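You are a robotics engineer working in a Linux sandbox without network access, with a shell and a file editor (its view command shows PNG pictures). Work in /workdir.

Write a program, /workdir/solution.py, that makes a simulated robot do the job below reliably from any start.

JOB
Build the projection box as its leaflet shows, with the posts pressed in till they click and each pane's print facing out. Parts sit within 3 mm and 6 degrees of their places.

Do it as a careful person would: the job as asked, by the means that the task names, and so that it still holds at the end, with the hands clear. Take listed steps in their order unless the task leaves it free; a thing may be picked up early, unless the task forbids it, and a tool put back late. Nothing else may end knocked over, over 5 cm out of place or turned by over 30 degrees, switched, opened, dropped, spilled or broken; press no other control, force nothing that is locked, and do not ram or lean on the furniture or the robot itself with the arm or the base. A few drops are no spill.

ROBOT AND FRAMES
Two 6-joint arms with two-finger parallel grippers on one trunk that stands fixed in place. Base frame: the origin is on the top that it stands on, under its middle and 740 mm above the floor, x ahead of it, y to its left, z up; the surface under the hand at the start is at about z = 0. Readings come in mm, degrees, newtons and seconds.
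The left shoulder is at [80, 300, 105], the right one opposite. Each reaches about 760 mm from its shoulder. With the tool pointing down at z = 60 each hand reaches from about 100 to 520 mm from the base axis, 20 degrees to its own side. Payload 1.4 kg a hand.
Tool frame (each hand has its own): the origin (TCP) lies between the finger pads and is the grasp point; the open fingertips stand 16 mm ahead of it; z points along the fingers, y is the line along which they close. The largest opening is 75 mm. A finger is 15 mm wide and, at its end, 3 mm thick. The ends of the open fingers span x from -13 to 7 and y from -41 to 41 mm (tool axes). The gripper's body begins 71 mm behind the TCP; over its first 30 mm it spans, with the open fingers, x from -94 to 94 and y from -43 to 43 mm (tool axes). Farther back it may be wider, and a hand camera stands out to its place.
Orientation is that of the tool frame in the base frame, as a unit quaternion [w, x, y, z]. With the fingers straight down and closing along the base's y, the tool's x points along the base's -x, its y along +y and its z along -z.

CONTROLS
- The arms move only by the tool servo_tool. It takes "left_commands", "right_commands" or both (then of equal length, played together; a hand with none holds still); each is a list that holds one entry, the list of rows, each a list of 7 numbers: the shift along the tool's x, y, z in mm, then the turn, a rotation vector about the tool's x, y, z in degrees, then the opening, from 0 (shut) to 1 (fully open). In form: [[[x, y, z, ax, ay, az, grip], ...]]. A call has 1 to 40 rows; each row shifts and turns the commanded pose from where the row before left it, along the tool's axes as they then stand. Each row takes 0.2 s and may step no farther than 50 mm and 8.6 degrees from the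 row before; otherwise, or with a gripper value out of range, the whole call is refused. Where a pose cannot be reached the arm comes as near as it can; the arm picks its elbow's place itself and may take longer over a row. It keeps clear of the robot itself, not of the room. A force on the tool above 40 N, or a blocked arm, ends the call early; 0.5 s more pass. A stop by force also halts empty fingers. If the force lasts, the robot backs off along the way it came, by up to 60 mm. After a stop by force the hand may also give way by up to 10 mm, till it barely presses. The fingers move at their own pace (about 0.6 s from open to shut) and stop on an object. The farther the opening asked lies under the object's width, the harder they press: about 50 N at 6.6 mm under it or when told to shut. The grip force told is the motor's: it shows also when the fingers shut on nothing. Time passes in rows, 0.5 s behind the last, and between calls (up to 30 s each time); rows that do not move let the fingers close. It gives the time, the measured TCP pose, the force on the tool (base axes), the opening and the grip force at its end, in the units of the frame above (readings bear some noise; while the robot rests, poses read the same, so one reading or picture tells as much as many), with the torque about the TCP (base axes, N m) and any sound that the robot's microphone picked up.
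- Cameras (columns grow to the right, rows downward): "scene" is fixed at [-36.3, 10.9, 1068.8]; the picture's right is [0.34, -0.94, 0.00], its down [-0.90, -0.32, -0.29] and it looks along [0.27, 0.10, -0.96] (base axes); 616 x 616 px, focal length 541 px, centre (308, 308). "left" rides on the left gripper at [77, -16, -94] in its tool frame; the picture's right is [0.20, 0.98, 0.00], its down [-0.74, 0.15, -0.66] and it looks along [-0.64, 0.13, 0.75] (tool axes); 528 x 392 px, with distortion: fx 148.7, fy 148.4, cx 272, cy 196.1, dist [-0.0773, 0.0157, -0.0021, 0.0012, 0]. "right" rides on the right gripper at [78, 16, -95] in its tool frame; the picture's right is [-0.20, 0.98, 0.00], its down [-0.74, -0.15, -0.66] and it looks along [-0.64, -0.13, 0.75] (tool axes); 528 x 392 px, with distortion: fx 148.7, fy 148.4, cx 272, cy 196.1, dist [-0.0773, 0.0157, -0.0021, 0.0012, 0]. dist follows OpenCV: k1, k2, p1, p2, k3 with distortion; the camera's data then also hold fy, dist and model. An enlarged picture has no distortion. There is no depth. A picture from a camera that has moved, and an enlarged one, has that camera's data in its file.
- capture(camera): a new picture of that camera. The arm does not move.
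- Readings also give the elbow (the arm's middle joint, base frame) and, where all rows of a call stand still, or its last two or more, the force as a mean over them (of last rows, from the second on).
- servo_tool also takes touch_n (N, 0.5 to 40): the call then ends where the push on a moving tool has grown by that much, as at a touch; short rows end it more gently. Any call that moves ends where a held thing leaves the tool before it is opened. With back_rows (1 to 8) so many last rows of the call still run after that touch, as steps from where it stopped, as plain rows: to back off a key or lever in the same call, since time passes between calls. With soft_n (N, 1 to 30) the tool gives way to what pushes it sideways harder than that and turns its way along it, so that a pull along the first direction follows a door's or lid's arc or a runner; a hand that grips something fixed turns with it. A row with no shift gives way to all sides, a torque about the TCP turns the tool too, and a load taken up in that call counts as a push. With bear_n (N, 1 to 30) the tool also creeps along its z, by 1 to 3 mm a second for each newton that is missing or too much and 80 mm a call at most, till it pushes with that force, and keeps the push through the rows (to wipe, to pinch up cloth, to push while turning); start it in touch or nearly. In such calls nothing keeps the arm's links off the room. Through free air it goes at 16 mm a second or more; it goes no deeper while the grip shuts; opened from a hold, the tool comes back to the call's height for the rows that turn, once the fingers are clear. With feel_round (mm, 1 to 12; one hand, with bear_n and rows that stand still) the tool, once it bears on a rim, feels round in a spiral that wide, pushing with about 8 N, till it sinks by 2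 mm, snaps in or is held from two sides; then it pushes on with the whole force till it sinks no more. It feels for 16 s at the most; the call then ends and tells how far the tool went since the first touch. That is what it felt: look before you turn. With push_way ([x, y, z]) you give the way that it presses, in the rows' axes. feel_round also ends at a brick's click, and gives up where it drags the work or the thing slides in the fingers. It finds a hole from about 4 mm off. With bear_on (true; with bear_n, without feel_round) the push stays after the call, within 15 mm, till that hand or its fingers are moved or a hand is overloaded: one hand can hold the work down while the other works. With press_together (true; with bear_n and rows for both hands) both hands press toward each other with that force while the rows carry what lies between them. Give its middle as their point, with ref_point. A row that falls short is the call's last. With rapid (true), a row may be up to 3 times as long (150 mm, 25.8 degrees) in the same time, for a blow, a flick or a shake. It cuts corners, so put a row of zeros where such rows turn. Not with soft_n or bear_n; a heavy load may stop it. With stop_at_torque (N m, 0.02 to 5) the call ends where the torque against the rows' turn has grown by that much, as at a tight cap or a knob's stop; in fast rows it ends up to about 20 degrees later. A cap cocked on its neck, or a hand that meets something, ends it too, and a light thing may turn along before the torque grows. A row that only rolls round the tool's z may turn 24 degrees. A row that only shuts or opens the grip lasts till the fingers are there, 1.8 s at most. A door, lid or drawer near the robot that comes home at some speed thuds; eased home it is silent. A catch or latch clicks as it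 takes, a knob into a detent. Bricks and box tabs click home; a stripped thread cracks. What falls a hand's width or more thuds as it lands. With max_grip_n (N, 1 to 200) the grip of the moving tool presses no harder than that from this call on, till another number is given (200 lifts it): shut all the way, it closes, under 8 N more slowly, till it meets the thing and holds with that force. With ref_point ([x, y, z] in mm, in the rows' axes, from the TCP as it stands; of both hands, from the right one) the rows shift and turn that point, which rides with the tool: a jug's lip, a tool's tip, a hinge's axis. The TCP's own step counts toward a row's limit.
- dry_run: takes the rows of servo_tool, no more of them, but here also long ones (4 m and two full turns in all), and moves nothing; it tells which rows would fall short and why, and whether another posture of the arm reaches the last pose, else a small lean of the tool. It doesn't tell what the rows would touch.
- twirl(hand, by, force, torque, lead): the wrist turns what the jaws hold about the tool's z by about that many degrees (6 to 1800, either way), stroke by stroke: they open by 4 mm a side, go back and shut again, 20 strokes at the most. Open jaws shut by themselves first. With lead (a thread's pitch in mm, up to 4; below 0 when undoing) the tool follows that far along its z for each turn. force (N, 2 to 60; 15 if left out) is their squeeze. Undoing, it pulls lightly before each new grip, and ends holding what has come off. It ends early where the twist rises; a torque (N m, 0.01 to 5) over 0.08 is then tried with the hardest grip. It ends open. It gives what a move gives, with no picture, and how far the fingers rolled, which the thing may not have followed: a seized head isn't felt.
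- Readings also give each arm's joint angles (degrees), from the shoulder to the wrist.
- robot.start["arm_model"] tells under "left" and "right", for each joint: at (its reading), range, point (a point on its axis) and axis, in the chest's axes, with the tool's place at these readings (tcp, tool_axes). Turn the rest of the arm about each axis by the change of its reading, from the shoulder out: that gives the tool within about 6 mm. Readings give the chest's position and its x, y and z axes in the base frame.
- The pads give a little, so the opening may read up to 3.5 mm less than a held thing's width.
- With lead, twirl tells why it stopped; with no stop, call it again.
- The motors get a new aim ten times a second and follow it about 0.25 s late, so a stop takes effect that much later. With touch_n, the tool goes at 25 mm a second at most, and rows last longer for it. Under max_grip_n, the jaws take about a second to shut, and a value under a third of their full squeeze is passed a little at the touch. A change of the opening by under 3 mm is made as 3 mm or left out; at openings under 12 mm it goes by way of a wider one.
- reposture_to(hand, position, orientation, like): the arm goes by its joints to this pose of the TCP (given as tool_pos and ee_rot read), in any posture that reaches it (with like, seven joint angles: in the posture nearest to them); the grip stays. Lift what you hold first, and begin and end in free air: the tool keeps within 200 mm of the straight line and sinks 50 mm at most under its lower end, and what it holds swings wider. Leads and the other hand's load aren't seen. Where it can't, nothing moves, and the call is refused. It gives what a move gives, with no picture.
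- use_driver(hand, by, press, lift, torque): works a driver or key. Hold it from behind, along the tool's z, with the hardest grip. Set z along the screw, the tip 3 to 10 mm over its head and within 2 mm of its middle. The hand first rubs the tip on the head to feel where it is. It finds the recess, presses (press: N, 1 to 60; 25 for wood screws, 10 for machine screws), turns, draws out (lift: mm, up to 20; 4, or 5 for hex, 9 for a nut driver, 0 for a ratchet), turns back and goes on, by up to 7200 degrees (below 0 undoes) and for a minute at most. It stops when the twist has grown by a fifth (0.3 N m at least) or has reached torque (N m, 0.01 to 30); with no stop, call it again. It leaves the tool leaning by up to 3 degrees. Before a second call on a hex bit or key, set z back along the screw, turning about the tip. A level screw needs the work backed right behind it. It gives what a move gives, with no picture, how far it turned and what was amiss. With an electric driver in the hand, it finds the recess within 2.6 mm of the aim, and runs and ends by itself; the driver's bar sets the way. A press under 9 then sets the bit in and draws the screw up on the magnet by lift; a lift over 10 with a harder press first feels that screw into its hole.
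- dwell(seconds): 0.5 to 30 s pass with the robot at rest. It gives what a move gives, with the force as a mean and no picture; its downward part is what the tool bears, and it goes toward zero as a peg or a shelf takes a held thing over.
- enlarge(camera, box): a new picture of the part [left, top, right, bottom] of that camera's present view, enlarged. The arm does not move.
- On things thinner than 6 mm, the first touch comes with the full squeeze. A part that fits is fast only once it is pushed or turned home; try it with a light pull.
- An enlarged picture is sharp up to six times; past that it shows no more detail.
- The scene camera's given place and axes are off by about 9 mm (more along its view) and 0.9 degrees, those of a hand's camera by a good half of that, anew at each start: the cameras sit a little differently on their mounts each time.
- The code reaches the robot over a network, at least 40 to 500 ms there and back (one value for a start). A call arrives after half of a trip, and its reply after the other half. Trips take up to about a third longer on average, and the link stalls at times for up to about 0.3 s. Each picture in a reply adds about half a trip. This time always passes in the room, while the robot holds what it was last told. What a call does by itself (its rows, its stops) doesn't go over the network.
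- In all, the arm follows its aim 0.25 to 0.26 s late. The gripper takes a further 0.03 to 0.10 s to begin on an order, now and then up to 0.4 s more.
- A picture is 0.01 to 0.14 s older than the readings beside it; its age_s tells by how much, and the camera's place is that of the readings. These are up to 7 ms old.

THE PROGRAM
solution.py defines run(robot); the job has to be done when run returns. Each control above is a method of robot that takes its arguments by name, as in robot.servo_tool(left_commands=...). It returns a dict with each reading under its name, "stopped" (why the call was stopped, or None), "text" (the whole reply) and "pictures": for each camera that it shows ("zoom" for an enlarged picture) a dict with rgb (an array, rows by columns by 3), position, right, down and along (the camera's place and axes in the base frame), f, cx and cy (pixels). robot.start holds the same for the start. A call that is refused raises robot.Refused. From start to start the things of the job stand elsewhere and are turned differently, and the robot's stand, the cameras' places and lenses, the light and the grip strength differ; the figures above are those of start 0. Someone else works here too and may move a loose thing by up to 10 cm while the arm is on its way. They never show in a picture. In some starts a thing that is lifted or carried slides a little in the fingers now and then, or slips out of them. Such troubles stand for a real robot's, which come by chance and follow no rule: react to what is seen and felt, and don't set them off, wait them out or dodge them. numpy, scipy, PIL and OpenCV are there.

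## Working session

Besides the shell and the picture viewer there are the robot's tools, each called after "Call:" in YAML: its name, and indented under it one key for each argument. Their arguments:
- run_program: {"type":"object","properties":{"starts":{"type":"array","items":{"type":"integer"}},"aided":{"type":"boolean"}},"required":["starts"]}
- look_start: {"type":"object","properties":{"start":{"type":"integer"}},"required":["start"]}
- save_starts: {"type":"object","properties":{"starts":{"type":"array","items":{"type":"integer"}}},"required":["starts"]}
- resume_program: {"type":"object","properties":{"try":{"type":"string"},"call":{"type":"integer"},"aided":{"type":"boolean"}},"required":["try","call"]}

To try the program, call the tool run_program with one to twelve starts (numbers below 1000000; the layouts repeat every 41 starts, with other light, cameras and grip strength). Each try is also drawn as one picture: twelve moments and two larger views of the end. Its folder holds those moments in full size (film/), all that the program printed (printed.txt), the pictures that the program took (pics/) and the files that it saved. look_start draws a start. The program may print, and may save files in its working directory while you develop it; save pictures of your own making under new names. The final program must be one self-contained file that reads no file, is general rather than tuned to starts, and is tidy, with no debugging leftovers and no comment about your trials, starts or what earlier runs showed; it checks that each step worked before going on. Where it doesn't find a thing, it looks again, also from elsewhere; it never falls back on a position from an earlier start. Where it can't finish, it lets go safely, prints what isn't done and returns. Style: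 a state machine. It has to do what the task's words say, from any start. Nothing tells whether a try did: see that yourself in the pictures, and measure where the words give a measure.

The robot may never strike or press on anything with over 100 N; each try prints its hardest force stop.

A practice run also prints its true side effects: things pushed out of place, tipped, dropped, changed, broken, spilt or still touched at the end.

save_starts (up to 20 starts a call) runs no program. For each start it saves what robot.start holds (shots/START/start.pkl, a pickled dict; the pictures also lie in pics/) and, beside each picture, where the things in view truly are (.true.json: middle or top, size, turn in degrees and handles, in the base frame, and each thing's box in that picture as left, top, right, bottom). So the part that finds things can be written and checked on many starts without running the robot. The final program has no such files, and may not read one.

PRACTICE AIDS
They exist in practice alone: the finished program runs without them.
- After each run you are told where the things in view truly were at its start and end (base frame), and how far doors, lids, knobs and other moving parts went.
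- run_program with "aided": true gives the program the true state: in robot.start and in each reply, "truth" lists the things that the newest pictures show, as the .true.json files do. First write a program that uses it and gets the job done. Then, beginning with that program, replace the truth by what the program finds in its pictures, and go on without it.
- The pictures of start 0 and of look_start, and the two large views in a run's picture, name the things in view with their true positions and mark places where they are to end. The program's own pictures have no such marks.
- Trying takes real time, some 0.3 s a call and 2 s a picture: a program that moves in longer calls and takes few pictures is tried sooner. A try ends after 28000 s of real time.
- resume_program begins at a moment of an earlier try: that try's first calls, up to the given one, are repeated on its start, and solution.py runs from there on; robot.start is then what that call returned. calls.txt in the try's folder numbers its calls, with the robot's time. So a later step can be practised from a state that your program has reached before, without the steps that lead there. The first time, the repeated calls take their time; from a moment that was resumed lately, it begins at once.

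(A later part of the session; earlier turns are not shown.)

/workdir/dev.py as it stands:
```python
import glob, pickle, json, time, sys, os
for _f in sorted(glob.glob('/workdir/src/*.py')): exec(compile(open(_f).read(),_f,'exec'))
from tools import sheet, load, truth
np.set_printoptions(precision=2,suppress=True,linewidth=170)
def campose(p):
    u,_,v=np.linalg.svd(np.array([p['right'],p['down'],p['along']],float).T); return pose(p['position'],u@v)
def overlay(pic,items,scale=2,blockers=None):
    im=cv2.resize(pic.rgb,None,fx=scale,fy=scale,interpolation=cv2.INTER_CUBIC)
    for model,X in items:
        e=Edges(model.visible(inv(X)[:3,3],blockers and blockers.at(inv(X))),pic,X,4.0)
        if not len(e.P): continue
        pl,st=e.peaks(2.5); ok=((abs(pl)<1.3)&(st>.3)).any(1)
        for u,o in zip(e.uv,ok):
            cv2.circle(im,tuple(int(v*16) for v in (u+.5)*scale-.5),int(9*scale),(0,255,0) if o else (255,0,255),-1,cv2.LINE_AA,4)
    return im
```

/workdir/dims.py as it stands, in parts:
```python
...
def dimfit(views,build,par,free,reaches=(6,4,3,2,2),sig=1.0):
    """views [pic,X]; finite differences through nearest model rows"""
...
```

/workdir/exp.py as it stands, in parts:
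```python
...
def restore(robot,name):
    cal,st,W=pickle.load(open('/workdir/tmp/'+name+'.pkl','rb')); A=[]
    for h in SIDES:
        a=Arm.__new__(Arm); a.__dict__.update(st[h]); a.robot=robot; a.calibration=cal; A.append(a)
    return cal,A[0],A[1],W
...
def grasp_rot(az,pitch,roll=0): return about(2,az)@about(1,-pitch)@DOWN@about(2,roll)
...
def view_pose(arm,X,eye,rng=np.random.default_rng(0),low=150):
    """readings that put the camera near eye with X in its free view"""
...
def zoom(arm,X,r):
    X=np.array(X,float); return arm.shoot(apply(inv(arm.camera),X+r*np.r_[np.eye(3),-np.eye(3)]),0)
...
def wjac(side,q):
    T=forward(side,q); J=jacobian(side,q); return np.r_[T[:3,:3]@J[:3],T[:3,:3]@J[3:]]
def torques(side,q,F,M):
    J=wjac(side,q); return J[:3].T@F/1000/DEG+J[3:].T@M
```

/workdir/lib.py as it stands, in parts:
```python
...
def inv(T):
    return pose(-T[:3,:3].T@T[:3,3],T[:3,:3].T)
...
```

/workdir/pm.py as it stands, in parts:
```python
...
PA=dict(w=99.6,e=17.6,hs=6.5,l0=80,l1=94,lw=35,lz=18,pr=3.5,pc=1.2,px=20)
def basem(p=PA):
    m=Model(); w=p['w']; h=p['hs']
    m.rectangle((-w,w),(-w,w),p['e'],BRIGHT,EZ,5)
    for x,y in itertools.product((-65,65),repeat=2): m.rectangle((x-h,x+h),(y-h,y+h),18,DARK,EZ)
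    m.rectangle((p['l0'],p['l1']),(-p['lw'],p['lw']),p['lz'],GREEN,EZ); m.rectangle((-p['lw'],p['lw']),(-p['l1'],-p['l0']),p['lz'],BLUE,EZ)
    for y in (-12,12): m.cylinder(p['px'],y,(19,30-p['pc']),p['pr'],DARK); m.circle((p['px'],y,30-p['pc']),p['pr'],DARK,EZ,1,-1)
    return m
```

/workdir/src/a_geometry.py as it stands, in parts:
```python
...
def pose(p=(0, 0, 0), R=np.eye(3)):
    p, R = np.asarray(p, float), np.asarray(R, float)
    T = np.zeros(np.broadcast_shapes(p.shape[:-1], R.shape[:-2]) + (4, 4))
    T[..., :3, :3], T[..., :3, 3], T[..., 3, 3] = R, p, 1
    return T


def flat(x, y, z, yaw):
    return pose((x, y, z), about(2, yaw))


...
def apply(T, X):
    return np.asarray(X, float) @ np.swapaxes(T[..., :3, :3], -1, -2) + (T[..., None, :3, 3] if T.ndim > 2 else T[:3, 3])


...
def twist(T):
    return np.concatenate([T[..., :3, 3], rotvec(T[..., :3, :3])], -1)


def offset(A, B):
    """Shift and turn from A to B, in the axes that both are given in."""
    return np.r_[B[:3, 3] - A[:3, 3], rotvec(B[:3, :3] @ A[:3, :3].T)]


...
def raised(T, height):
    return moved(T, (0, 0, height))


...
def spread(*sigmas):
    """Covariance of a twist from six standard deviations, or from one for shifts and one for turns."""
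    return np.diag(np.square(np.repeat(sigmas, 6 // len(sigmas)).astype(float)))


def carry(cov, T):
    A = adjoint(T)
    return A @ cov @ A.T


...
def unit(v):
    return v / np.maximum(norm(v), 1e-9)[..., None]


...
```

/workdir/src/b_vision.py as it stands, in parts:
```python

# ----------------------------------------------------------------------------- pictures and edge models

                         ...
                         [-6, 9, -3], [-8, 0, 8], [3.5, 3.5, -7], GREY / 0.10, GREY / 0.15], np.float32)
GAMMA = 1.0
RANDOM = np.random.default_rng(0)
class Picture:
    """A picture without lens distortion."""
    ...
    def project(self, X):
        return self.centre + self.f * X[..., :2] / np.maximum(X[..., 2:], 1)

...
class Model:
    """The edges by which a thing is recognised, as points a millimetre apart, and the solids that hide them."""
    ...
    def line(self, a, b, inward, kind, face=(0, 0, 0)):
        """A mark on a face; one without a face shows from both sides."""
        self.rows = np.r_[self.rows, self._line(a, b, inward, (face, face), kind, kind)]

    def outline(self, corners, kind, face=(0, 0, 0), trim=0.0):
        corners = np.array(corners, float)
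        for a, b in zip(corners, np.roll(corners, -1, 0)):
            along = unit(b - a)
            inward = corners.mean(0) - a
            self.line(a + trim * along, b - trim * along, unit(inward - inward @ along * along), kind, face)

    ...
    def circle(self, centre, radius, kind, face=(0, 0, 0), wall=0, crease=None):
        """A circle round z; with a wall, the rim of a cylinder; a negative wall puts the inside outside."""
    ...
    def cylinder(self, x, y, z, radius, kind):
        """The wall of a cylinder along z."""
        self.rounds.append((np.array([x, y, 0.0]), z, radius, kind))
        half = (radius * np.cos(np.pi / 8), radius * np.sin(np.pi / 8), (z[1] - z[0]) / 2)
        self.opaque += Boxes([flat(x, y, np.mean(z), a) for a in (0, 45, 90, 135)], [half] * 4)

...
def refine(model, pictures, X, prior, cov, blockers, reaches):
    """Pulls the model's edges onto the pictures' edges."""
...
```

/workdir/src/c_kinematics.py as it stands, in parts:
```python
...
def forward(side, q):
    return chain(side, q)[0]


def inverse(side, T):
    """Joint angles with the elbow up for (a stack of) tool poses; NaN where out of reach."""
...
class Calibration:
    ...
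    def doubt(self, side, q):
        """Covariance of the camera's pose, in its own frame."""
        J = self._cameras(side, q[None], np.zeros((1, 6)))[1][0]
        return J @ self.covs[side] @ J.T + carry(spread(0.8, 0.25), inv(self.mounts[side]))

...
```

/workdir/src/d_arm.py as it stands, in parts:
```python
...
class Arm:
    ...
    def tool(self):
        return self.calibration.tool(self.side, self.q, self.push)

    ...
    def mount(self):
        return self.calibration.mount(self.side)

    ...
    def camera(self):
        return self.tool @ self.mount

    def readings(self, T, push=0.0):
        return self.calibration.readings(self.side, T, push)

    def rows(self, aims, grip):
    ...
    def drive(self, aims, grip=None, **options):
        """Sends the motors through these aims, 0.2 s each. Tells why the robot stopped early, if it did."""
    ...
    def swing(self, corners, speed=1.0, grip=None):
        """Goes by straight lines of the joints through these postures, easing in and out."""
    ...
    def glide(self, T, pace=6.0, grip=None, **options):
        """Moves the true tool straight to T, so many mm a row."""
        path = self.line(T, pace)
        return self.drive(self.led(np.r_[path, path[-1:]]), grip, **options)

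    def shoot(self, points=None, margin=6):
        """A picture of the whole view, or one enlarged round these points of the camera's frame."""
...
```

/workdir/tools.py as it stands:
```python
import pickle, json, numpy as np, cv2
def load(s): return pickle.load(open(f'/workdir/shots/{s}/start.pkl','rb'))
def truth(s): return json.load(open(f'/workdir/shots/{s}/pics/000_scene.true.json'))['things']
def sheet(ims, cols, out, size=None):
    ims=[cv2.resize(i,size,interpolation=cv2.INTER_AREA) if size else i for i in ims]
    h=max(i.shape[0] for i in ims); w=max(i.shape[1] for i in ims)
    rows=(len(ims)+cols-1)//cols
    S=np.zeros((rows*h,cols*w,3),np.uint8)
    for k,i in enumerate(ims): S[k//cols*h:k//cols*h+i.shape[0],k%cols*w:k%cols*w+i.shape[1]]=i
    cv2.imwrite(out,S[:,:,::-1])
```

```bash
cd /workdir && cat > g11.py <<'E'
from pm import *
import dev
def post(p):
    m=Model(); L=100; c=1.4; t=p['t']; w=p['w']
    m.box((-w,-w,0),(w,w,L-c),DARK,-1,skip=lambda a,b:a[2]==b[2]>0)
    m.box((-t,-t,-10.8),(t,t,0),DARK,-1,skip=lambda a,b:a[2]==b[2]==0)
    m.cylinder(0,0,(L,110.5),p['r'],CREASE); m.circle((0,0,112),1.5,CREASE,EZ); m.circle((0,0,110.5),3,CREASE,EZ)
    for s in (-1,1): m.line((-w,s*1.9,2),(-w,s*1.9,97),-s*EY,CREASE,-EX); m.line((w,s*1.9,2),(w,s*1.9,97),-s*EY,CREASE,EX);m.line((s*1.9,w,2),(s*1.9,w,97),-s*EX,CREASE,EY); m.line((s*1.9,-w,2),(s*1.9,-w,97),-s*EX,CREASE,-EY)
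    return m
ins=pickle.load(open('tmp/ins.pkl','rb'))
for g in (0.01,1,1.6,2.2):
  dev.GAMMA=g
  for ks in ((0,),(2,),(4,5,6)):
    views=[[ins[k][0],ins[k][2]] for k in ks]
    dimfit(views,post,dict(w=10,t=6,r=3),['w','t','r'],(3,2,2),sig=2)
    print('    ',g,twist(inv(ins[ks[0]][2])@refine(POST,[ins[ks[0]][0]],ins[ks[0]][2],ins[ks[0]][2],spread(5,5),None,(3,2.5,2.5)).X))
E
python3 g11.py
```

```text
0.184 {'w': '9.95±0.08', 't': '5.85±0.14', 'r': '2.85±0.08'}
     0.01 [-0.03  0.04 -0.04  0.01 -0.05 -0.22]
0.150 {'w': '9.97±0.09', 't': '5.94±0.14', 'r': '2.87±0.07'}
     0.01 [ 0.02  0.04 -0.02  0.01 -0.06 -0.23]
0.211 {'w': '10.28±0.06', 't': '6.12±0.04', 'r': '3.00±2.00'}
     0.01 [-0.03  0.02  0.01 -0.13 -0.14  0.  ]
0.106 {'w': '10.00±0.10', 't': '6.01±0.13', 'r': '2.92±0.08'}
     1 [ 0.88  0.04  0.91  0.12  0.78 -0.78]
0.081 {'w': '10.02±0.09', 't': '6.01±0.15', 'r': '2.96±0.08'}
     1 [ 0.96 -0.04  1.    0.07  0.82 -0.43]
0.096 {'w': '10.10±0.05', 't': '6.05±0.04', 'r': '3.00±2.00'}
     1 [-0.56  0.56  0.44 -0.4  -0.44 -0.01]
0.111 {'w': '10.01±0.10', 't': '6.11±0.13', 'r': '2.94±0.08'}
     1.6 [ 1.38  0.02  1.38  0.14  1.05 -1.03]
0.090 {'w': '10.02±0.10', 't': '6.08±0.16', 'r': '2.98±0.07'}
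     1.6 [ 1.48 -0.08  1.58  0.11  1.17 -0.47]
0.038 {'w': '10.00±0.05', 't': '6.01±0.04', 'r': '3.00±2.00'}
     1.6 [-0.85  0.85  0.67 -0.54 -0.59 -0.03]
0.135 {'w': '10.01±0.10', 't': '6.20±0.15', 'r': '2.97±0.08'}
     2.2 [ 1.72 -0.03  1.72  0.15  1.21 -0.87]
0.128 {'w': '10.01±0.10', 't': '6.10±0.15', 'r': '3.00±0.07'}
     2.2 [ 1.78 -0.11  1.85  0.12  1.29 -0.43]
0.077 {'w': '9.90±0.05', 't': '5.97±0.04', 'r': '3.00±2.00'}
     2.2 [-1.09  1.1   0.86 -0.64 -0.7  -0.04]
```

```bash
cd /workdir && sed -i 's/^GAMMA = 1.0/GAMMA = 1.5/' src/b_vision.py && cat > solution.py <<'E'
import sys
sys.path.insert(0,'/workdir')
from pm import *
def run(robot):
    cal,L,R,W=restore(robot,'s2'); out=[]
    for A,p,Rm in ((L,(300,150,200),grasp_rot(-30,35)),(L,(450,250,200),grasp_rot(10,50,20)),(R,(250,0,220),grasp_rot(30,45,-30))):
        T=pose(p,Rm); qg=inverse(A.side,T); G=inv(T)@pose(np.array(p)-80*EZ); print(qg)
        A.swing(inverse(A.side,raised(T,30)))
        line=lambda hs:inverse(A.side,np.array([raised(T,h) for h in hs]))
        for name,hs,pre in (('slow',np.r_[np.arange(20,0,-2.5),0,0],0),('fast',[20,14,8,3,0,0],0),('slowpre',np.r_[np.arange(20,0,-2.5),0,0],2),('fastpre',[20,14,8,3,0,0],2)):
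            path=line(hs); d=path[-1]-path[0]; sg=np.where(abs(d)>.3,np.sign(d),[1,1,1,1,-1,1])
            weak=abs(d)<1.5
            if pre: path=path-sg*weak*pre*np.clip(1-np.arange(len(path))/(len(path)-3),0,1)[:,None]
            corr=sg*FRICTION_LAG; E=[]
            for k in range(5):
                up=path[0]+corr-2*sg*FRICTION_LAG*(1 if pre else ~weak)
                A.drive(np.r_[[(A.aim+up)/2,up,up],path+corr,path[-1:]+corr])
                e=offset(T@G,forward(A.side,A.q)@G); E.append(e); corr=corr+(qg-A.q)*(1 if k<2 else .6)
            print(name,' | '.join('%.1f %.1f %.1f %.1f'%(e[0],e[1],e[2],e[5]) for e in E))
        A.swing(PARK)
E
```

```text
(no output)
```

Call:
resume_program:
  try: "011_start2"
  call: 30

```text
start 2: the program ran to its end; ended at 304 s after 66 calls; force stops 0; side effects: none; picture: runs/021_start2/film.png
truly, at the start (base frame, mm): projection base middle [281.0, 103.0, 15.0], turned 101.0 degrees; orange step block middle [197.0, 561.0, 35.0], turned 108.0 degrees; orange round boss middle [203.0, 419.0, 28.0], turned -135.0 degrees; blue pane middle [298.0, -206.0, 57.0], turned -101.0 degrees; green pane middle [381.0, -223.0, 57.0], turned -101.0 degrees; yellow pane middle [425.0, 476.0, 25.0], turned 126.0 degrees; grooved post middle [227.0, -110.0, 70.0], turned -101.0 degrees; grooved post middle [215.0, -169.0, 70.0], turned -101.0 degrees; grooved post middle [203.0, -228.0, 70.0], turned -101.0 degrees; grooved post middle [191.0, -287.0, 70.0], turned -101.0 degrees; parts board middle [322.0, -221.0, 14.0], turned -101.0 degrees; parts board middle [356.0, 425.0, 13.0], turned -90.0 degrees; projection box leaflet middle [626.0, 110.0, 133.0], turned -90.0 degrees
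truly, at the end (base frame, mm): projection base middle [281.0, 103.0, 15.0], turned 101.0 degrees; orange step block middle [197.0, 561.0, 35.0], turned 108.0 degrees; orange round boss middle [203.0, 419.0, 28.0], turned -135.0 degrees; blue pane middle [298.0, -206.0, 57.0], turned -101.0 degrees; green pane middle [381.0, -223.0, 57.0], turned -101.0 degrees; yellow pane middle [425.0, 476.0, 25.0], turned 126.0 degrees; grooved post middle [227.0, -110.0, 70.0], turned -101.0 degrees; grooved post middle [215.0, -169.0, 70.0], turned -101.0 degrees; grooved post middle [203.0, -228.0, 70.0], turned -101.0 degrees; grooved post middle [191.0, -287.0, 70.0], turned -101.0 degrees; parts board middle [356.0, 425.0, 13.0], turned -90.0 degrees; parts board middle [322.0, -221.0, 14.0], turned -101.0 degrees; projection box leaflet middle [626.0, 110.0, 133.0], turned -90.0 degrees
[ 32.54 -18.12 106.67  56.48  91.45   2.08]
slow -0.3 -1.4 1.8 -0.0 | -0.8 -1.2 -0.8 -0.0 | -1.7 -0.7 -1.4 0.0 | -1.1 -1.5 1.2 -0.1 | -1.9 -1.2 -0.6 -0.1
fast -2.6 -2.2 1.4 -0.3 | -2.5 -1.9 -0.7 -0.3 | -0.5 -1.1 1.0 0.1 | 0.0 -1.2 0.7 -0.1 | 1.1 -1.3 -0.1 0.0
slowpre -2.3 0.4 0.2 -0.0 | 0.3 -0.1 0.8 0.1 | -1.4 -0.1 0.4 -0.1 | -0.0 0.8 -0.5 -0.1 | -1.0 0.6 -0.6 -0.0
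fastpre -3.1 0.3 -0.2 0.1 | 0.0 -0.8 1.8 -0.0 | -1.2 -0.5 -0.9 -0.1 | 0.6 0.7 -0.8 0.0 | -1.0 0.7 0.1 -0.2
[ 15.68  -4.54 103.56  33.93 109.39  -2.83]
slow -3.6 -1.9 -1.8 -0.1 | 1.5 -3.4 5.7 -0.1 | 0.3 -1.0 3.6 -0.1 | -0.8 -0.4 0.1 -0.1 | 0.5 -1.5 1.7 -0.2
fast -2.0 -2.7 -0.5 -0.4 | -0.4 -3.6 2.7 -0.3 | 0.0 -2.2 3.1 -0.1 | 0.8 -1.7 4.1 0.0 | -0.5 -0.6 -1.4 0.1
slowpre -1.7 -0.6 -1.3 -0.2 | 1.5 -0.5 0.1 0.2 | -0.0 -0.3 -0.7 0.0 | -0.7 0.6 0.0 0.1 | 0.1 -1.8 0.6 -0.3
fastpre -1.0 -1.3 -1.9 -0.1 | 0.2 0.9 0.1 0.1 | 0.2 -0.1 0.6 0.1 | -0.8 -0.5 0.7 -0.3 | -0.9 -0.7 1.0 0.0
[ 69.84  -4.27  95.44  51.31 116.94   0.54]
slow -2.0 1.1 -2.3 0.1 | -2.0 0.9 -0.4 0.1 | -1.6 1.3 -2.4 0.1 | -0.9 1.1 1.4 0.1 | -0.8 0.7 3.1 0.0
fast -2.5 1.6 -1.3 0.0 | -1.6 2.0 0.0 0.0 | -0.4 0.6 -1.8 0.2 | -1.5 1.0 -0.0 0.3 | -1.5 -0.5 -1.6 0.2
slowpre -0.5 -0.2 -3.1 -0.0 | 0.2 0.6 0.8 -0.1 | 0.6 -0.0 0.4 0.1 | 0.0 0.2 0.2 0.0 | 1.6 -0.1 0.1 -0.2
fastpre 0.5 -0.5 -1.5 -0.1 | -0.4 -0.2 -0.5 0.3 | 1.4 1.2 -0.5 -0.1 | -0.0 -0.7 -0.6 0.1 | -0.7 1.1 1.8 -0.1
```

```bash
cd /workdir && python3 g5.py 2>&1 | head -12
cat > solution.py <<'E'
import sys
sys.path.insert(0,'/workdir')
from pm import *
KP=np.array([80,80,80,10,10,10])*DEG
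def run(robot):
    cal,L,R,W=restore(robot,'s2post'); out=[]; BASE=basem(dict(PA,w=99.9,e=17.9,hs=6.35,lz=18.6,pr=3.6,pc=1))
    G=pickle.load(open('/workdir/tmp/G.pkl','rb'))@pose((0,0,-50))
    B=cal.base()
    def rest(A): A.drive([A.q+np.clip(A.aim-A.q,-.3,.3)]*2)
    def inhand(G,s):
        X0=inv(R.mount)@G; p=R.shoot(apply(X0,[(0,0,-14),(10,10,112),(-10,-10,100),(10,-10,0),(-10,10,0)]))
        f=fit(POST,[p],[X0],carry(spread(*s),pose((0,0,90))),tries=3000); print('hand %.2f'%f.share,twist(inv(X0)@f.X)); return R.mount@f.X
    def base(G):
        X0=inv(R.camera)@B; p=R.shoot(apply(X0,BASE.rows[::20,:3])); blk=POST.opaque.at(inv(R.mount)@G)
        f=fit(BASE,[p],[X0],carry(cal.doubt(R.side,R.q),inv(X0))+spread(1,.3),blk); print('base %.2f'%f.share,twist(inv(X0)@f.X))
        return R.camera@f.X
    hole=flat(-65,65,18,180)
    R.swing(R.readings(raised(B@hole,35)@inv(G))); rest(R)
    G=inhand(G,(3,2)); B=base(G)
    X=apply(B@hole,(0,0,6)); q=view_pose(L,X,X+(90,120,110)); L.swing(q); rest(L)
    def other():
        X0=inv(L.camera)@cal.base(); P0=X0@inv(B)@R.tool@G
        p=L.shoot(apply(X0,BASE.rows[::20,:3])); z=zoom(L,apply(cal.base()@hole,(0,0,15)),30)
        f=fit(BASE,[p,z],[X0],carry(cal.doubt(L.side,L.q),inv(X0))+spread(1,.3),POST.opaque.at(P0)); P0=f.X@inv(B)@R.tool@G
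        g=fit(POST,[p,z],[P0],spread(2,1.5)); print('other %.2f %.2f'%(f.share,g.share),twist(inv(f.X@hole)@g.X))
    corr=None
    def stroke(end,learn):
        nonlocal corr
        hs=np.r_[np.linspace(end+22,end,8),end,end]
        path=R.readings(np.array([raised(B@hole,h)@inv(G) for h in hs])); d=path[-1]-path[0]; sg=np.where(abs(d)>.3,np.sign(d),[1,1,1,1,-1,1]); weak=abs(d)<1.5
        path=path-sg*weak*2*np.clip(1-np.arange(len(path))/4,0,1)[:,None]
        if corr is None: corr=sg*FRICTION_LAG
        up=path[0]+corr-2*sg*FRICTION_LAG
        R.drive(np.r_[[(R.aim+up)/2,up,up],path+corr]); print('err',twist(inv(B@hole)@R.tool@G),R.force,R.aim-R.q)
        if learn: corr=corr+learn*(R.readings(raised(B@hole,end)@inv(G))-R.q)
    for k in range(2):
        stroke(17,.8); rest(R); B=base(G); print('own  ',twist(inv(B@hole)@R.tool@G)); other()
    stroke(6,0); other()
    for F in (3,6,10,15,20,25,30):
        Jw=wjac(R.side,R.q); tip=(R.tool@G)[:3,3]-R.tool[:3,3]; f=np.array([0,0,-F]); tau=torques(R.side,R.q,f,np.cross(tip,f)/1000)
        d=np.linalg.solve(Jw,[0,0,-1,0,0,0]); aim=R.q+tau/KP+np.sign(d)*(abs(d)>.03)*FRICTION_LAG
        R.drive([(aim+R.aim)/2,aim,aim,aim]); print(F,twist(inv(B@hole)@R.tool@G),R.force,R.reply['right_wrist_torque'],[l for l in R.reply['text'].split('\n') if 'sound' in l or 'click' in l],R.reply['stopped'])
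    rest(R); R.drive([R.aim]*3); print(twist(inv(B@hole)@R.tool@G)); other(); inhand(G,(2,2))
    R.drive([R.aim]*4,.6); other()
    R.glide(raised(R.tool,50)); other()
E
```

```text
right 0 kp -28.3 Nm/rad off 0.05 resid 0.281 lag range [-0.4   0.41]
right 1 kp -40.1 Nm/rad off -0.03 resid 0.271 lag range [-1.64  1.  ]
right 2 kp -46.8 Nm/rad off 0.17 resid 0.405 lag range [-1.07  0.98]
right 3 kp -20.9 Nm/rad off 0.01 resid 0.223 lag range [-1.17  0.98]
right 4 kp 3.2 Nm/rad off -0.02 resid 0.095 lag range [-0.47  0.71]
right 5 kp -2.4 Nm/rad off -0.00 resid 0.035 lag range [-0.58  0.54]
left 0 kp -27.5 Nm/rad off -0.04 resid 0.185 lag range [-0.61  0.55]
left 1 kp -32.8 Nm/rad off -0.08 resid 0.239 lag range [-1.34  0.68]
left 2 kp -40.6 Nm/rad off 0.31 resid 0.375 lag range [-0.51  1.19]
left 3 kp -13.0 Nm/rad off -0.12 resid 0.269 lag range [-1.25  0.43]
left 4 kp 7.4 Nm/rad off 0.04 resid 0.106 lag range [-0.73  0.65]
left 5 kp -6.9 Nm/rad off -0.01 resid 0.049 lag range [-0.73  0.58]
```

Call:
resume_program:
  try: "014_start2"
  call: 52

```text
start 2: the program ran to its end; ended at 184 s after 37 calls; force stops 0; side effects: none; picture: runs/022_start2/film.png
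truly, at the start (base frame, mm): projection base middle [281.0, 103.0, 15.0], turned 101.0 degrees; orange step block middle [197.0, 561.0, 35.0], turned 108.0 degrees; orange round boss middle [203.0, 419.0, 28.0], turned -135.0 degrees; blue pane middle [298.0, -206.0, 57.0], turned -101.0 degrees; green pane middle [381.0, -223.0, 57.0], turned -101.0 degrees; yellow pane middle [425.0, 476.0, 25.0], turned 126.0 degrees; grooved post middle [227.0, -110.0, 70.0], turned -101.0 degrees; grooved post middle [215.0, -169.0, 70.0], turned -101.0 degrees; grooved post middle [203.0, -228.0, 70.0], turned -101.0 degrees; grooved post middle [191.0, -287.0, 70.0], turned -101.0 degrees; parts board middle [322.0, -221.0, 14.0], turned -101.0 degrees; parts board middle [356.0, 425.0, 13.0], turned -90.0 degrees; projection box leaflet middle [626.0, 110.0, 133.0], turned -90.0 degrees
truly, at the end (base frame, mm): projection base middle [281.0, 103.0, 15.0], turned 101.0 degrees; orange step block middle [197.0, 561.0, 35.0], turned 108.0 degrees; orange round boss middle [203.0, 419.0, 28.0], turned -135.0 degrees; blue pane middle [298.0, -206.0, 57.0], turned -101.0 degrees; green pane middle [381.0, -223.0, 57.0], turned -101.0 degrees; yellow pane middle [425.0, 476.0, 25.0], turned 126.0 degrees; grooved post middle [166.0, 61.0, 22.0], turned -113.0 degrees; grooved post middle [215.0, -169.0, 70.0], turned -101.0 degrees; grooved post middle [203.0, -228.0, 70.0], turned -101.0 degrees; grooved post middle [191.0, -287.0, 70.0], turned -101.0 degrees; parts board middle [322.0, -221.0, 14.0], turned -101.0 degrees; projection box leaflet middle [626.0, 110.0, 133.0], turned -90.0 degrees; parts board middle [356.0, 425.0, 13.0], turned -90.0 degrees
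hand 0.12 [ 1.35  0.48  0.13  0.28 -0.42 -0.63]
base 0.97 [ 1.75 -0.08  0.5   0.08 -0.21  0.21]
err [-0.14  1.96 18.34  0.29  0.12  0.06] [ 0.49 -0.41  1.86] [ 0.35  0.85  1.1  -0.94 -0.68  0.77]
base 0.96 [ 0.04 -0.44  0.55 -0.15  0.12  0.05]
own   [ 0.07  1.69 17.77  0.15  0.25 -0.01]
other 0.68 0.16 [-0.41  0.96 11.25 -2.77  2.09 -1.07]
err [ 0.48  1.9  16.31 -0.06 -0.03 -0.41] [0.68 0.09 1.75] [ 0.44  0.58  1.16 -0.85 -0.65  0.5 ]
base 0.95 [ 0.04 -0.24  0.21 -0.05 -0.03 -0.05]
own   [ 0.58  1.89 16.14 -0.09 -0.03 -0.32]
other 0.73 0.15 [-1.61  2.49 12.88 -2.1   2.3  -1.47]
err [ 0.59 -0.64 13.17  0.26  0.18  0.1 ] [ 0.8 -0.3  1.4] [ 0.25  1.22  1.9  -2.02 -0.62  0.57]
other 0.72 0.16 [-1.61  2.47 12.92 -1.6   2.56 -1.02]
3 [ 0.87 -0.08 12.92  0.28  0.22  0.06] [-0.34 -0.16  0.53] [0.02, -0.03, 0.01] [] None
6 [ 2.67 -2.75 10.26 -0.21 -0.46  0.12] [ 0.01 -0.38  1.46] [0.07, 0.02, 0.02] [] None
10 [ 2.93 -2.7  10.16 -0.23 -0.47  0.07] [0.2 0.5 1.4] [0.07, 0.01, -0.04] [] None
15 [ 2.94 -2.69 10.07 -0.23 -0.48  0.06] [-0.1 -0.7  1. ] [0.02, 0.02, 0.02] [] None
20 [ 3.1  -2.76  9.94 -0.24 -0.53  0.06] [-0.2 -0.2  0.9] [0.05, 0.01, 0.0] [] None
25 [ 3.08 -2.89  9.84 -0.26 -0.54  0.08] [-0.7 -0.1  1.6] [0.06, 0.0, 0.0] [] None
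30 [ 3.26 -2.84  9.74 -0.27 -0.56  0.06] [ 0.2 -0.7  0.7] [0.04, 0.01, 0.03] [] None
[-16.56   5.77  54.24   2.97   6.16   0.14]
other 0.24 0.04 [-16.99   5.1   54.25   2.13   7.31   0.33]
hand 0.11 [-0.66  2.2   0.31 -1.96  1.33 -0.14]
other 0.23 0.06 [-16.96   5.44  54.72   2.08   6.91   0.47]
other 0.15 0.36 [-18.93  27.95 172.08   9.8   16.37  -0.22]
```

```bash
cd /workdir && python3 -c "
from dev import *
fs=sorted(glob.glob('runs/022_start2/pics/*zoom.png'))[-26:]; print(len(fs),fs[0])
ims=[cv2.imread(f)[::-1,::-1,::-1] for f in fs]
import re
k=[i for i,f in enumerate(fs) if int(re.findall(r'/(\d+)_zoom',f)[0])>70]
sheet([ims[i] for i in k[:8]],4,'tmp/a.png',(400,298))
"
```

```text
17 runs/022_start2/pics/077_zoom.png
```

View /workdir/tmp/a.png

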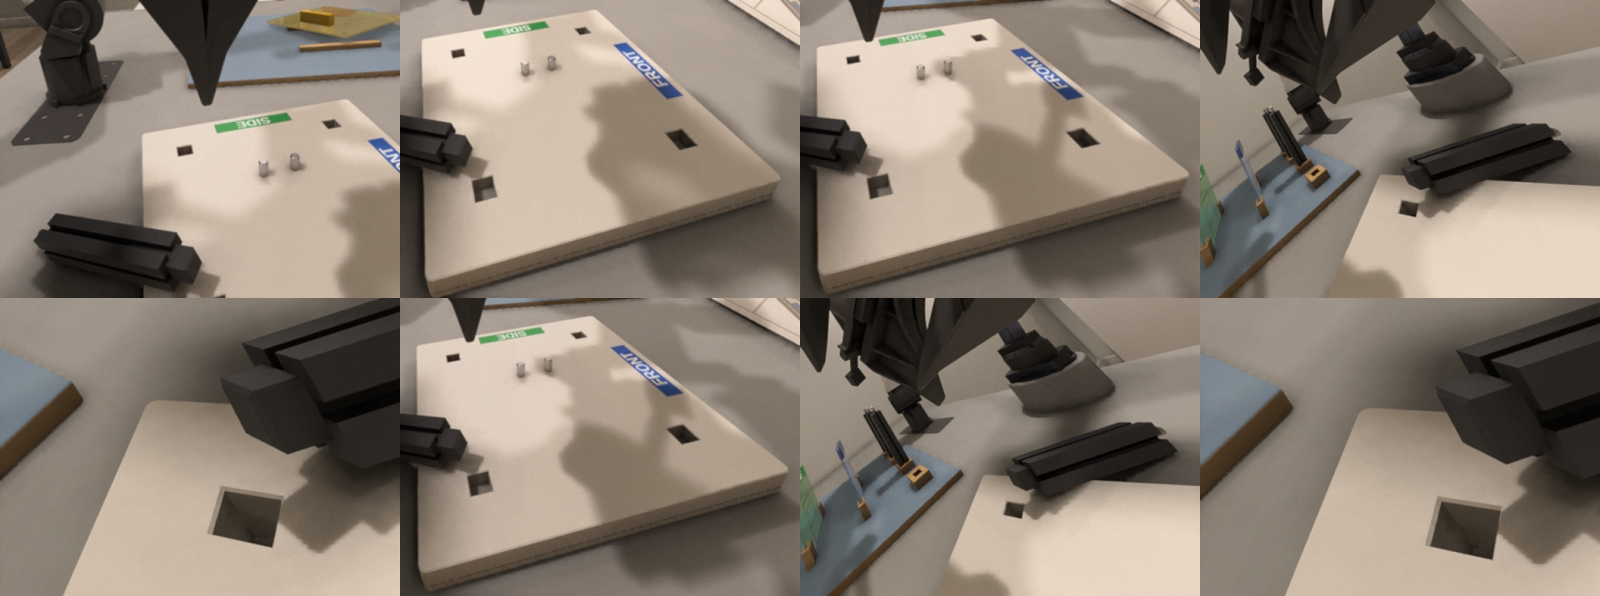

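```bash
cd /workdir && python3 - <<'E'
from dev import *
for s in range(41):
    T=truth(s); d={}
    for t in T: d.setdefault(t['name'],[]).append(t)
    l=d.get('projection box leaflet',[None])[0]; ps=np.array([t['centre'] for t in d['grooved post']])
    print(s,l and (int(l['centre'][0]),int(l['centre'][1]),int(l['yaw'])),int(ps[:,0].min()),int(ps[:,1].min()),end=' | ')
ims=[]
for s in (9,30,40,22,31,35):
    st=load(s); p=st['pictures']['scene']; P=Picture(p); S=campose(p)
    X,Y=np.meshgrid(np.arange(900,-200,-2.5),np.arange(900,-950,-2.5),indexing='ij')
    uv=P.project(apply(inv(S),np.stack([X,Y,0*X],-1))).astype(np.float32); im=cv2.remap(P.rgb,uv[...,0],uv[...,1],cv2.INTER_LINEAR)
    for y in range(-900,901,300): u=int((900-y)/2.5); im[:,u]=(255,0,0); cv2.putText(im,str(y),(u+2,12),0,.45,(255,0,0))
    for x in (0,300,600): im[int((900-x)/2.5)]=(255,0,0)
    ims.append(im)
sheet(ims,3,'tmp/a.png',(650,386))
E
```

```text
0 (619, 104, -91) 209 -281 | 1 (626, 160, -90) 190 -276 | 2 (626, 110, -90) 191 -287 | 3 (626, 60, -90) 210 -373 | 4 (624, 72, -88) 218 -361 | 5 (626, 10, -90) 229 -397 | 6 (626, 60, -90) 241 -345 | 7 (625, 22, -90) 231 -381 | 8 (626, 118, -91) 208 -279 | 9 (576, -190, -90) 144 -637 | 10 None 211 -278 | 11 (628, 62, -89) 190 -261 | 12 (626, 60, -90) 209 -364 | 13 (619, 232, -88) 202 -210 | 14 (614, 81, -89) 187 -215 | 15 (629, 23, -91) 234 -368 | 16 (626, 160, -90) 215 -264 | 17 (571, -207, -93) 159 -626 | 18 (626, 110, -90) 225 -307 | 19 (631, 177, -90) 224 -239 | 20 (611, 54, -87) 196 -246 | 21 (624, 141, -89) 197 -251 | 22 (626, -40, -90) 206 -464 | 23 (626, 160, -90) 231 -271 | 24 (631, 54, -91) 214 -364 | 25 (626, 160, -90) 197 -275 | 26 (623, 92, -88) 202 -257 | 27 (626, 160, -90) 198 -275 | 28 (616, 120, -86) 189 -272 | 29 (629, 153, -90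) 211 -226 | 30 (576, -190, -90) 148 -635 | 31 None 189 -575 | 32 (617, 254, -86) 192 -236 | 33 None 207 -590 | 34 (602, 114, -90) 201 -247 | 35 None 190 -582 | 36 (626, 160, -90) 219 -244 | 37 (631, 199, -90) 220 -266 | 38 (631, 148, -90) 196 -230 | 39 (626, 160, -90) 212 -294 | 40 (567, -218, -90) 151 -609 | 
```

View /workdir/tmp/a.png

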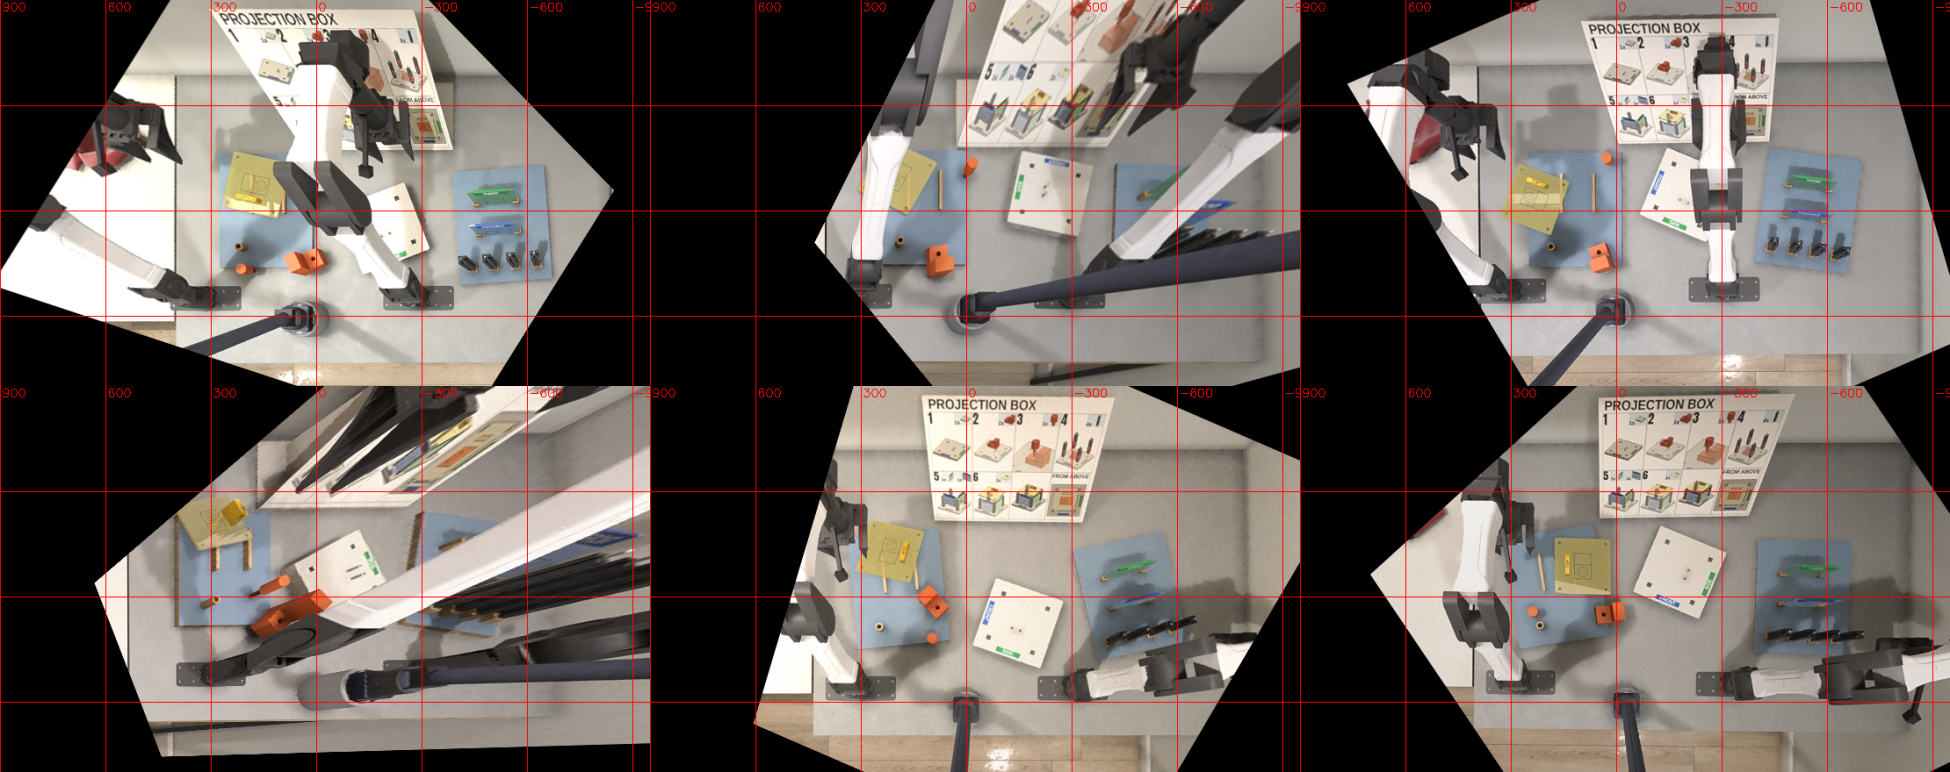

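```bash
cd /workdir && python3 - <<'E'
from pm import *
print(' '.join('%d:(%d,%d,%d)'%(s,*load(s)['pictures']['scene']['position']) for s in range(46)))
def leaf(p):
    m=Model(); n=unit(np.array([-(p['h']-p['z']),0,p['d']]))
    m.outline([(0,-210,p['z']),(0,210,p['z']),(p['d'],210,p['h']),(p['d'],-210,p['h'])],BRIGHT,n,3); return m
par=dict(d=134,h=265,z=2); views=[]
for s in (2,9,13,31,40,5,12,24):
    st=load(s); l=[t for t in truth(s) if 'leaflet' in t['name']]
    if not l: continue
    l=l[0]; pic=Picture(st['pictures']['scene']); S=campose(st['pictures']['scene'])
    b=[t for t in truth(s) if 'base' in t['name']][0]; B=flat(*b['centre'][:2],0,b['yaw']); f=fit(BASE,[pic],[inv(S)@B],carry(spread(10,1),inv(inv(S)@B)),tries=3000)
    S=B@inv(f.X); P=flat(*l['centre'][:2],0,l['yaw']+90)@pose((-96.5,0,0))
    g=fit(leaf(par),[pic],[inv(S)@P],spread(8,8,5,1,8,1),tries=3000); print(s,'%.2f %.2f'%(f.share,g.share),twist(inv(P)@S@g.X))
E
```

```text
0:(-36,10,1068) 1:(-149,815,821) 2:(-52,252,1415) 3:(101,192,1076) 4:(5,234,1100) 5:(35,283,1042) 6:(51,336,1037) 7:(60,178,1100) 8:(-86,52,1437) 9:(-41,-697,963) 10:(-202,412,1372) 11:(-85,20,1045) 12:(49,248,1063) 13:(-71,353,1413) 14:(22,161,1131) 15:(99,411,1041) 16:(-178,734,1217) 17:(-21,-383,1092) 18:(79,153,1076) 19:(-215,942,1512) 20:(31,352,1081) 21:(-69,-197,1374) 22:(-141,1143,423) 23:(-224,1331,1288) 24:(-5,197,1070) 25:(82,454,1050) 26:(-181,-301,909) 27:(26,452,1049) 28:(-130,142,1057) 29:(-956,1318,1562) 30:(-293,433,726) 31:(18,-36,1096) 32:(-461,1153,1342) 33:(-213,473,773) 34:(-131,-21,1417) 35:(66,61,1079) 36:(-69,-47,1074) 37:(-1302,1678,589) 38:(-148,-303,886) 39:(-426,1321,1158) 40:(31,-329,1089) 41:(37,1,1086) 42:(-454,926,1037) 43:(-53,190,1054) 44:(-54,185,1039) 45:(46,228,1110)
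2 1.00 0.85 [-3.52  0.5  11.61  0.34  4.79 -0.04]
9 0.51 0.88 [-5.31 -4.91 14.42 -0.54  3.81 -0.56]
13 0.70 0.93 [-3.12  3.16 13.96 -0.03  4.92  0.43]
40 0.75 0.92 [-3.34 -1.54 13.97 -0.18  5.23  0.42]
5 1.00 1.00 [-3.96  1.67 13.02  0.51  4.25  0.19]
12 1.00 0.93 [-2.61  2.62 12.56 -0.2   4.41  0.54]
24 1.00 0.96 [-3.74  1.94 11.37  0.04  5.09  0.59]
```

```bash
cd /workdir && python3 - <<'E'
from dev import *
ims=[cv2.imread(f'runs/022_start2/pics/{f}')[::-1,::-1,::-1] for f in sorted(os.listdir('runs/022_start2/pics')) if f.endswith('zoom.png')][3:4]
ims+=[load(s)['pictures']['scene']['rgb'] for s in (22,30,18)]
sheet(ims,4,'tmp/a.png',(480,440))
E
```

```text
(no output)
```

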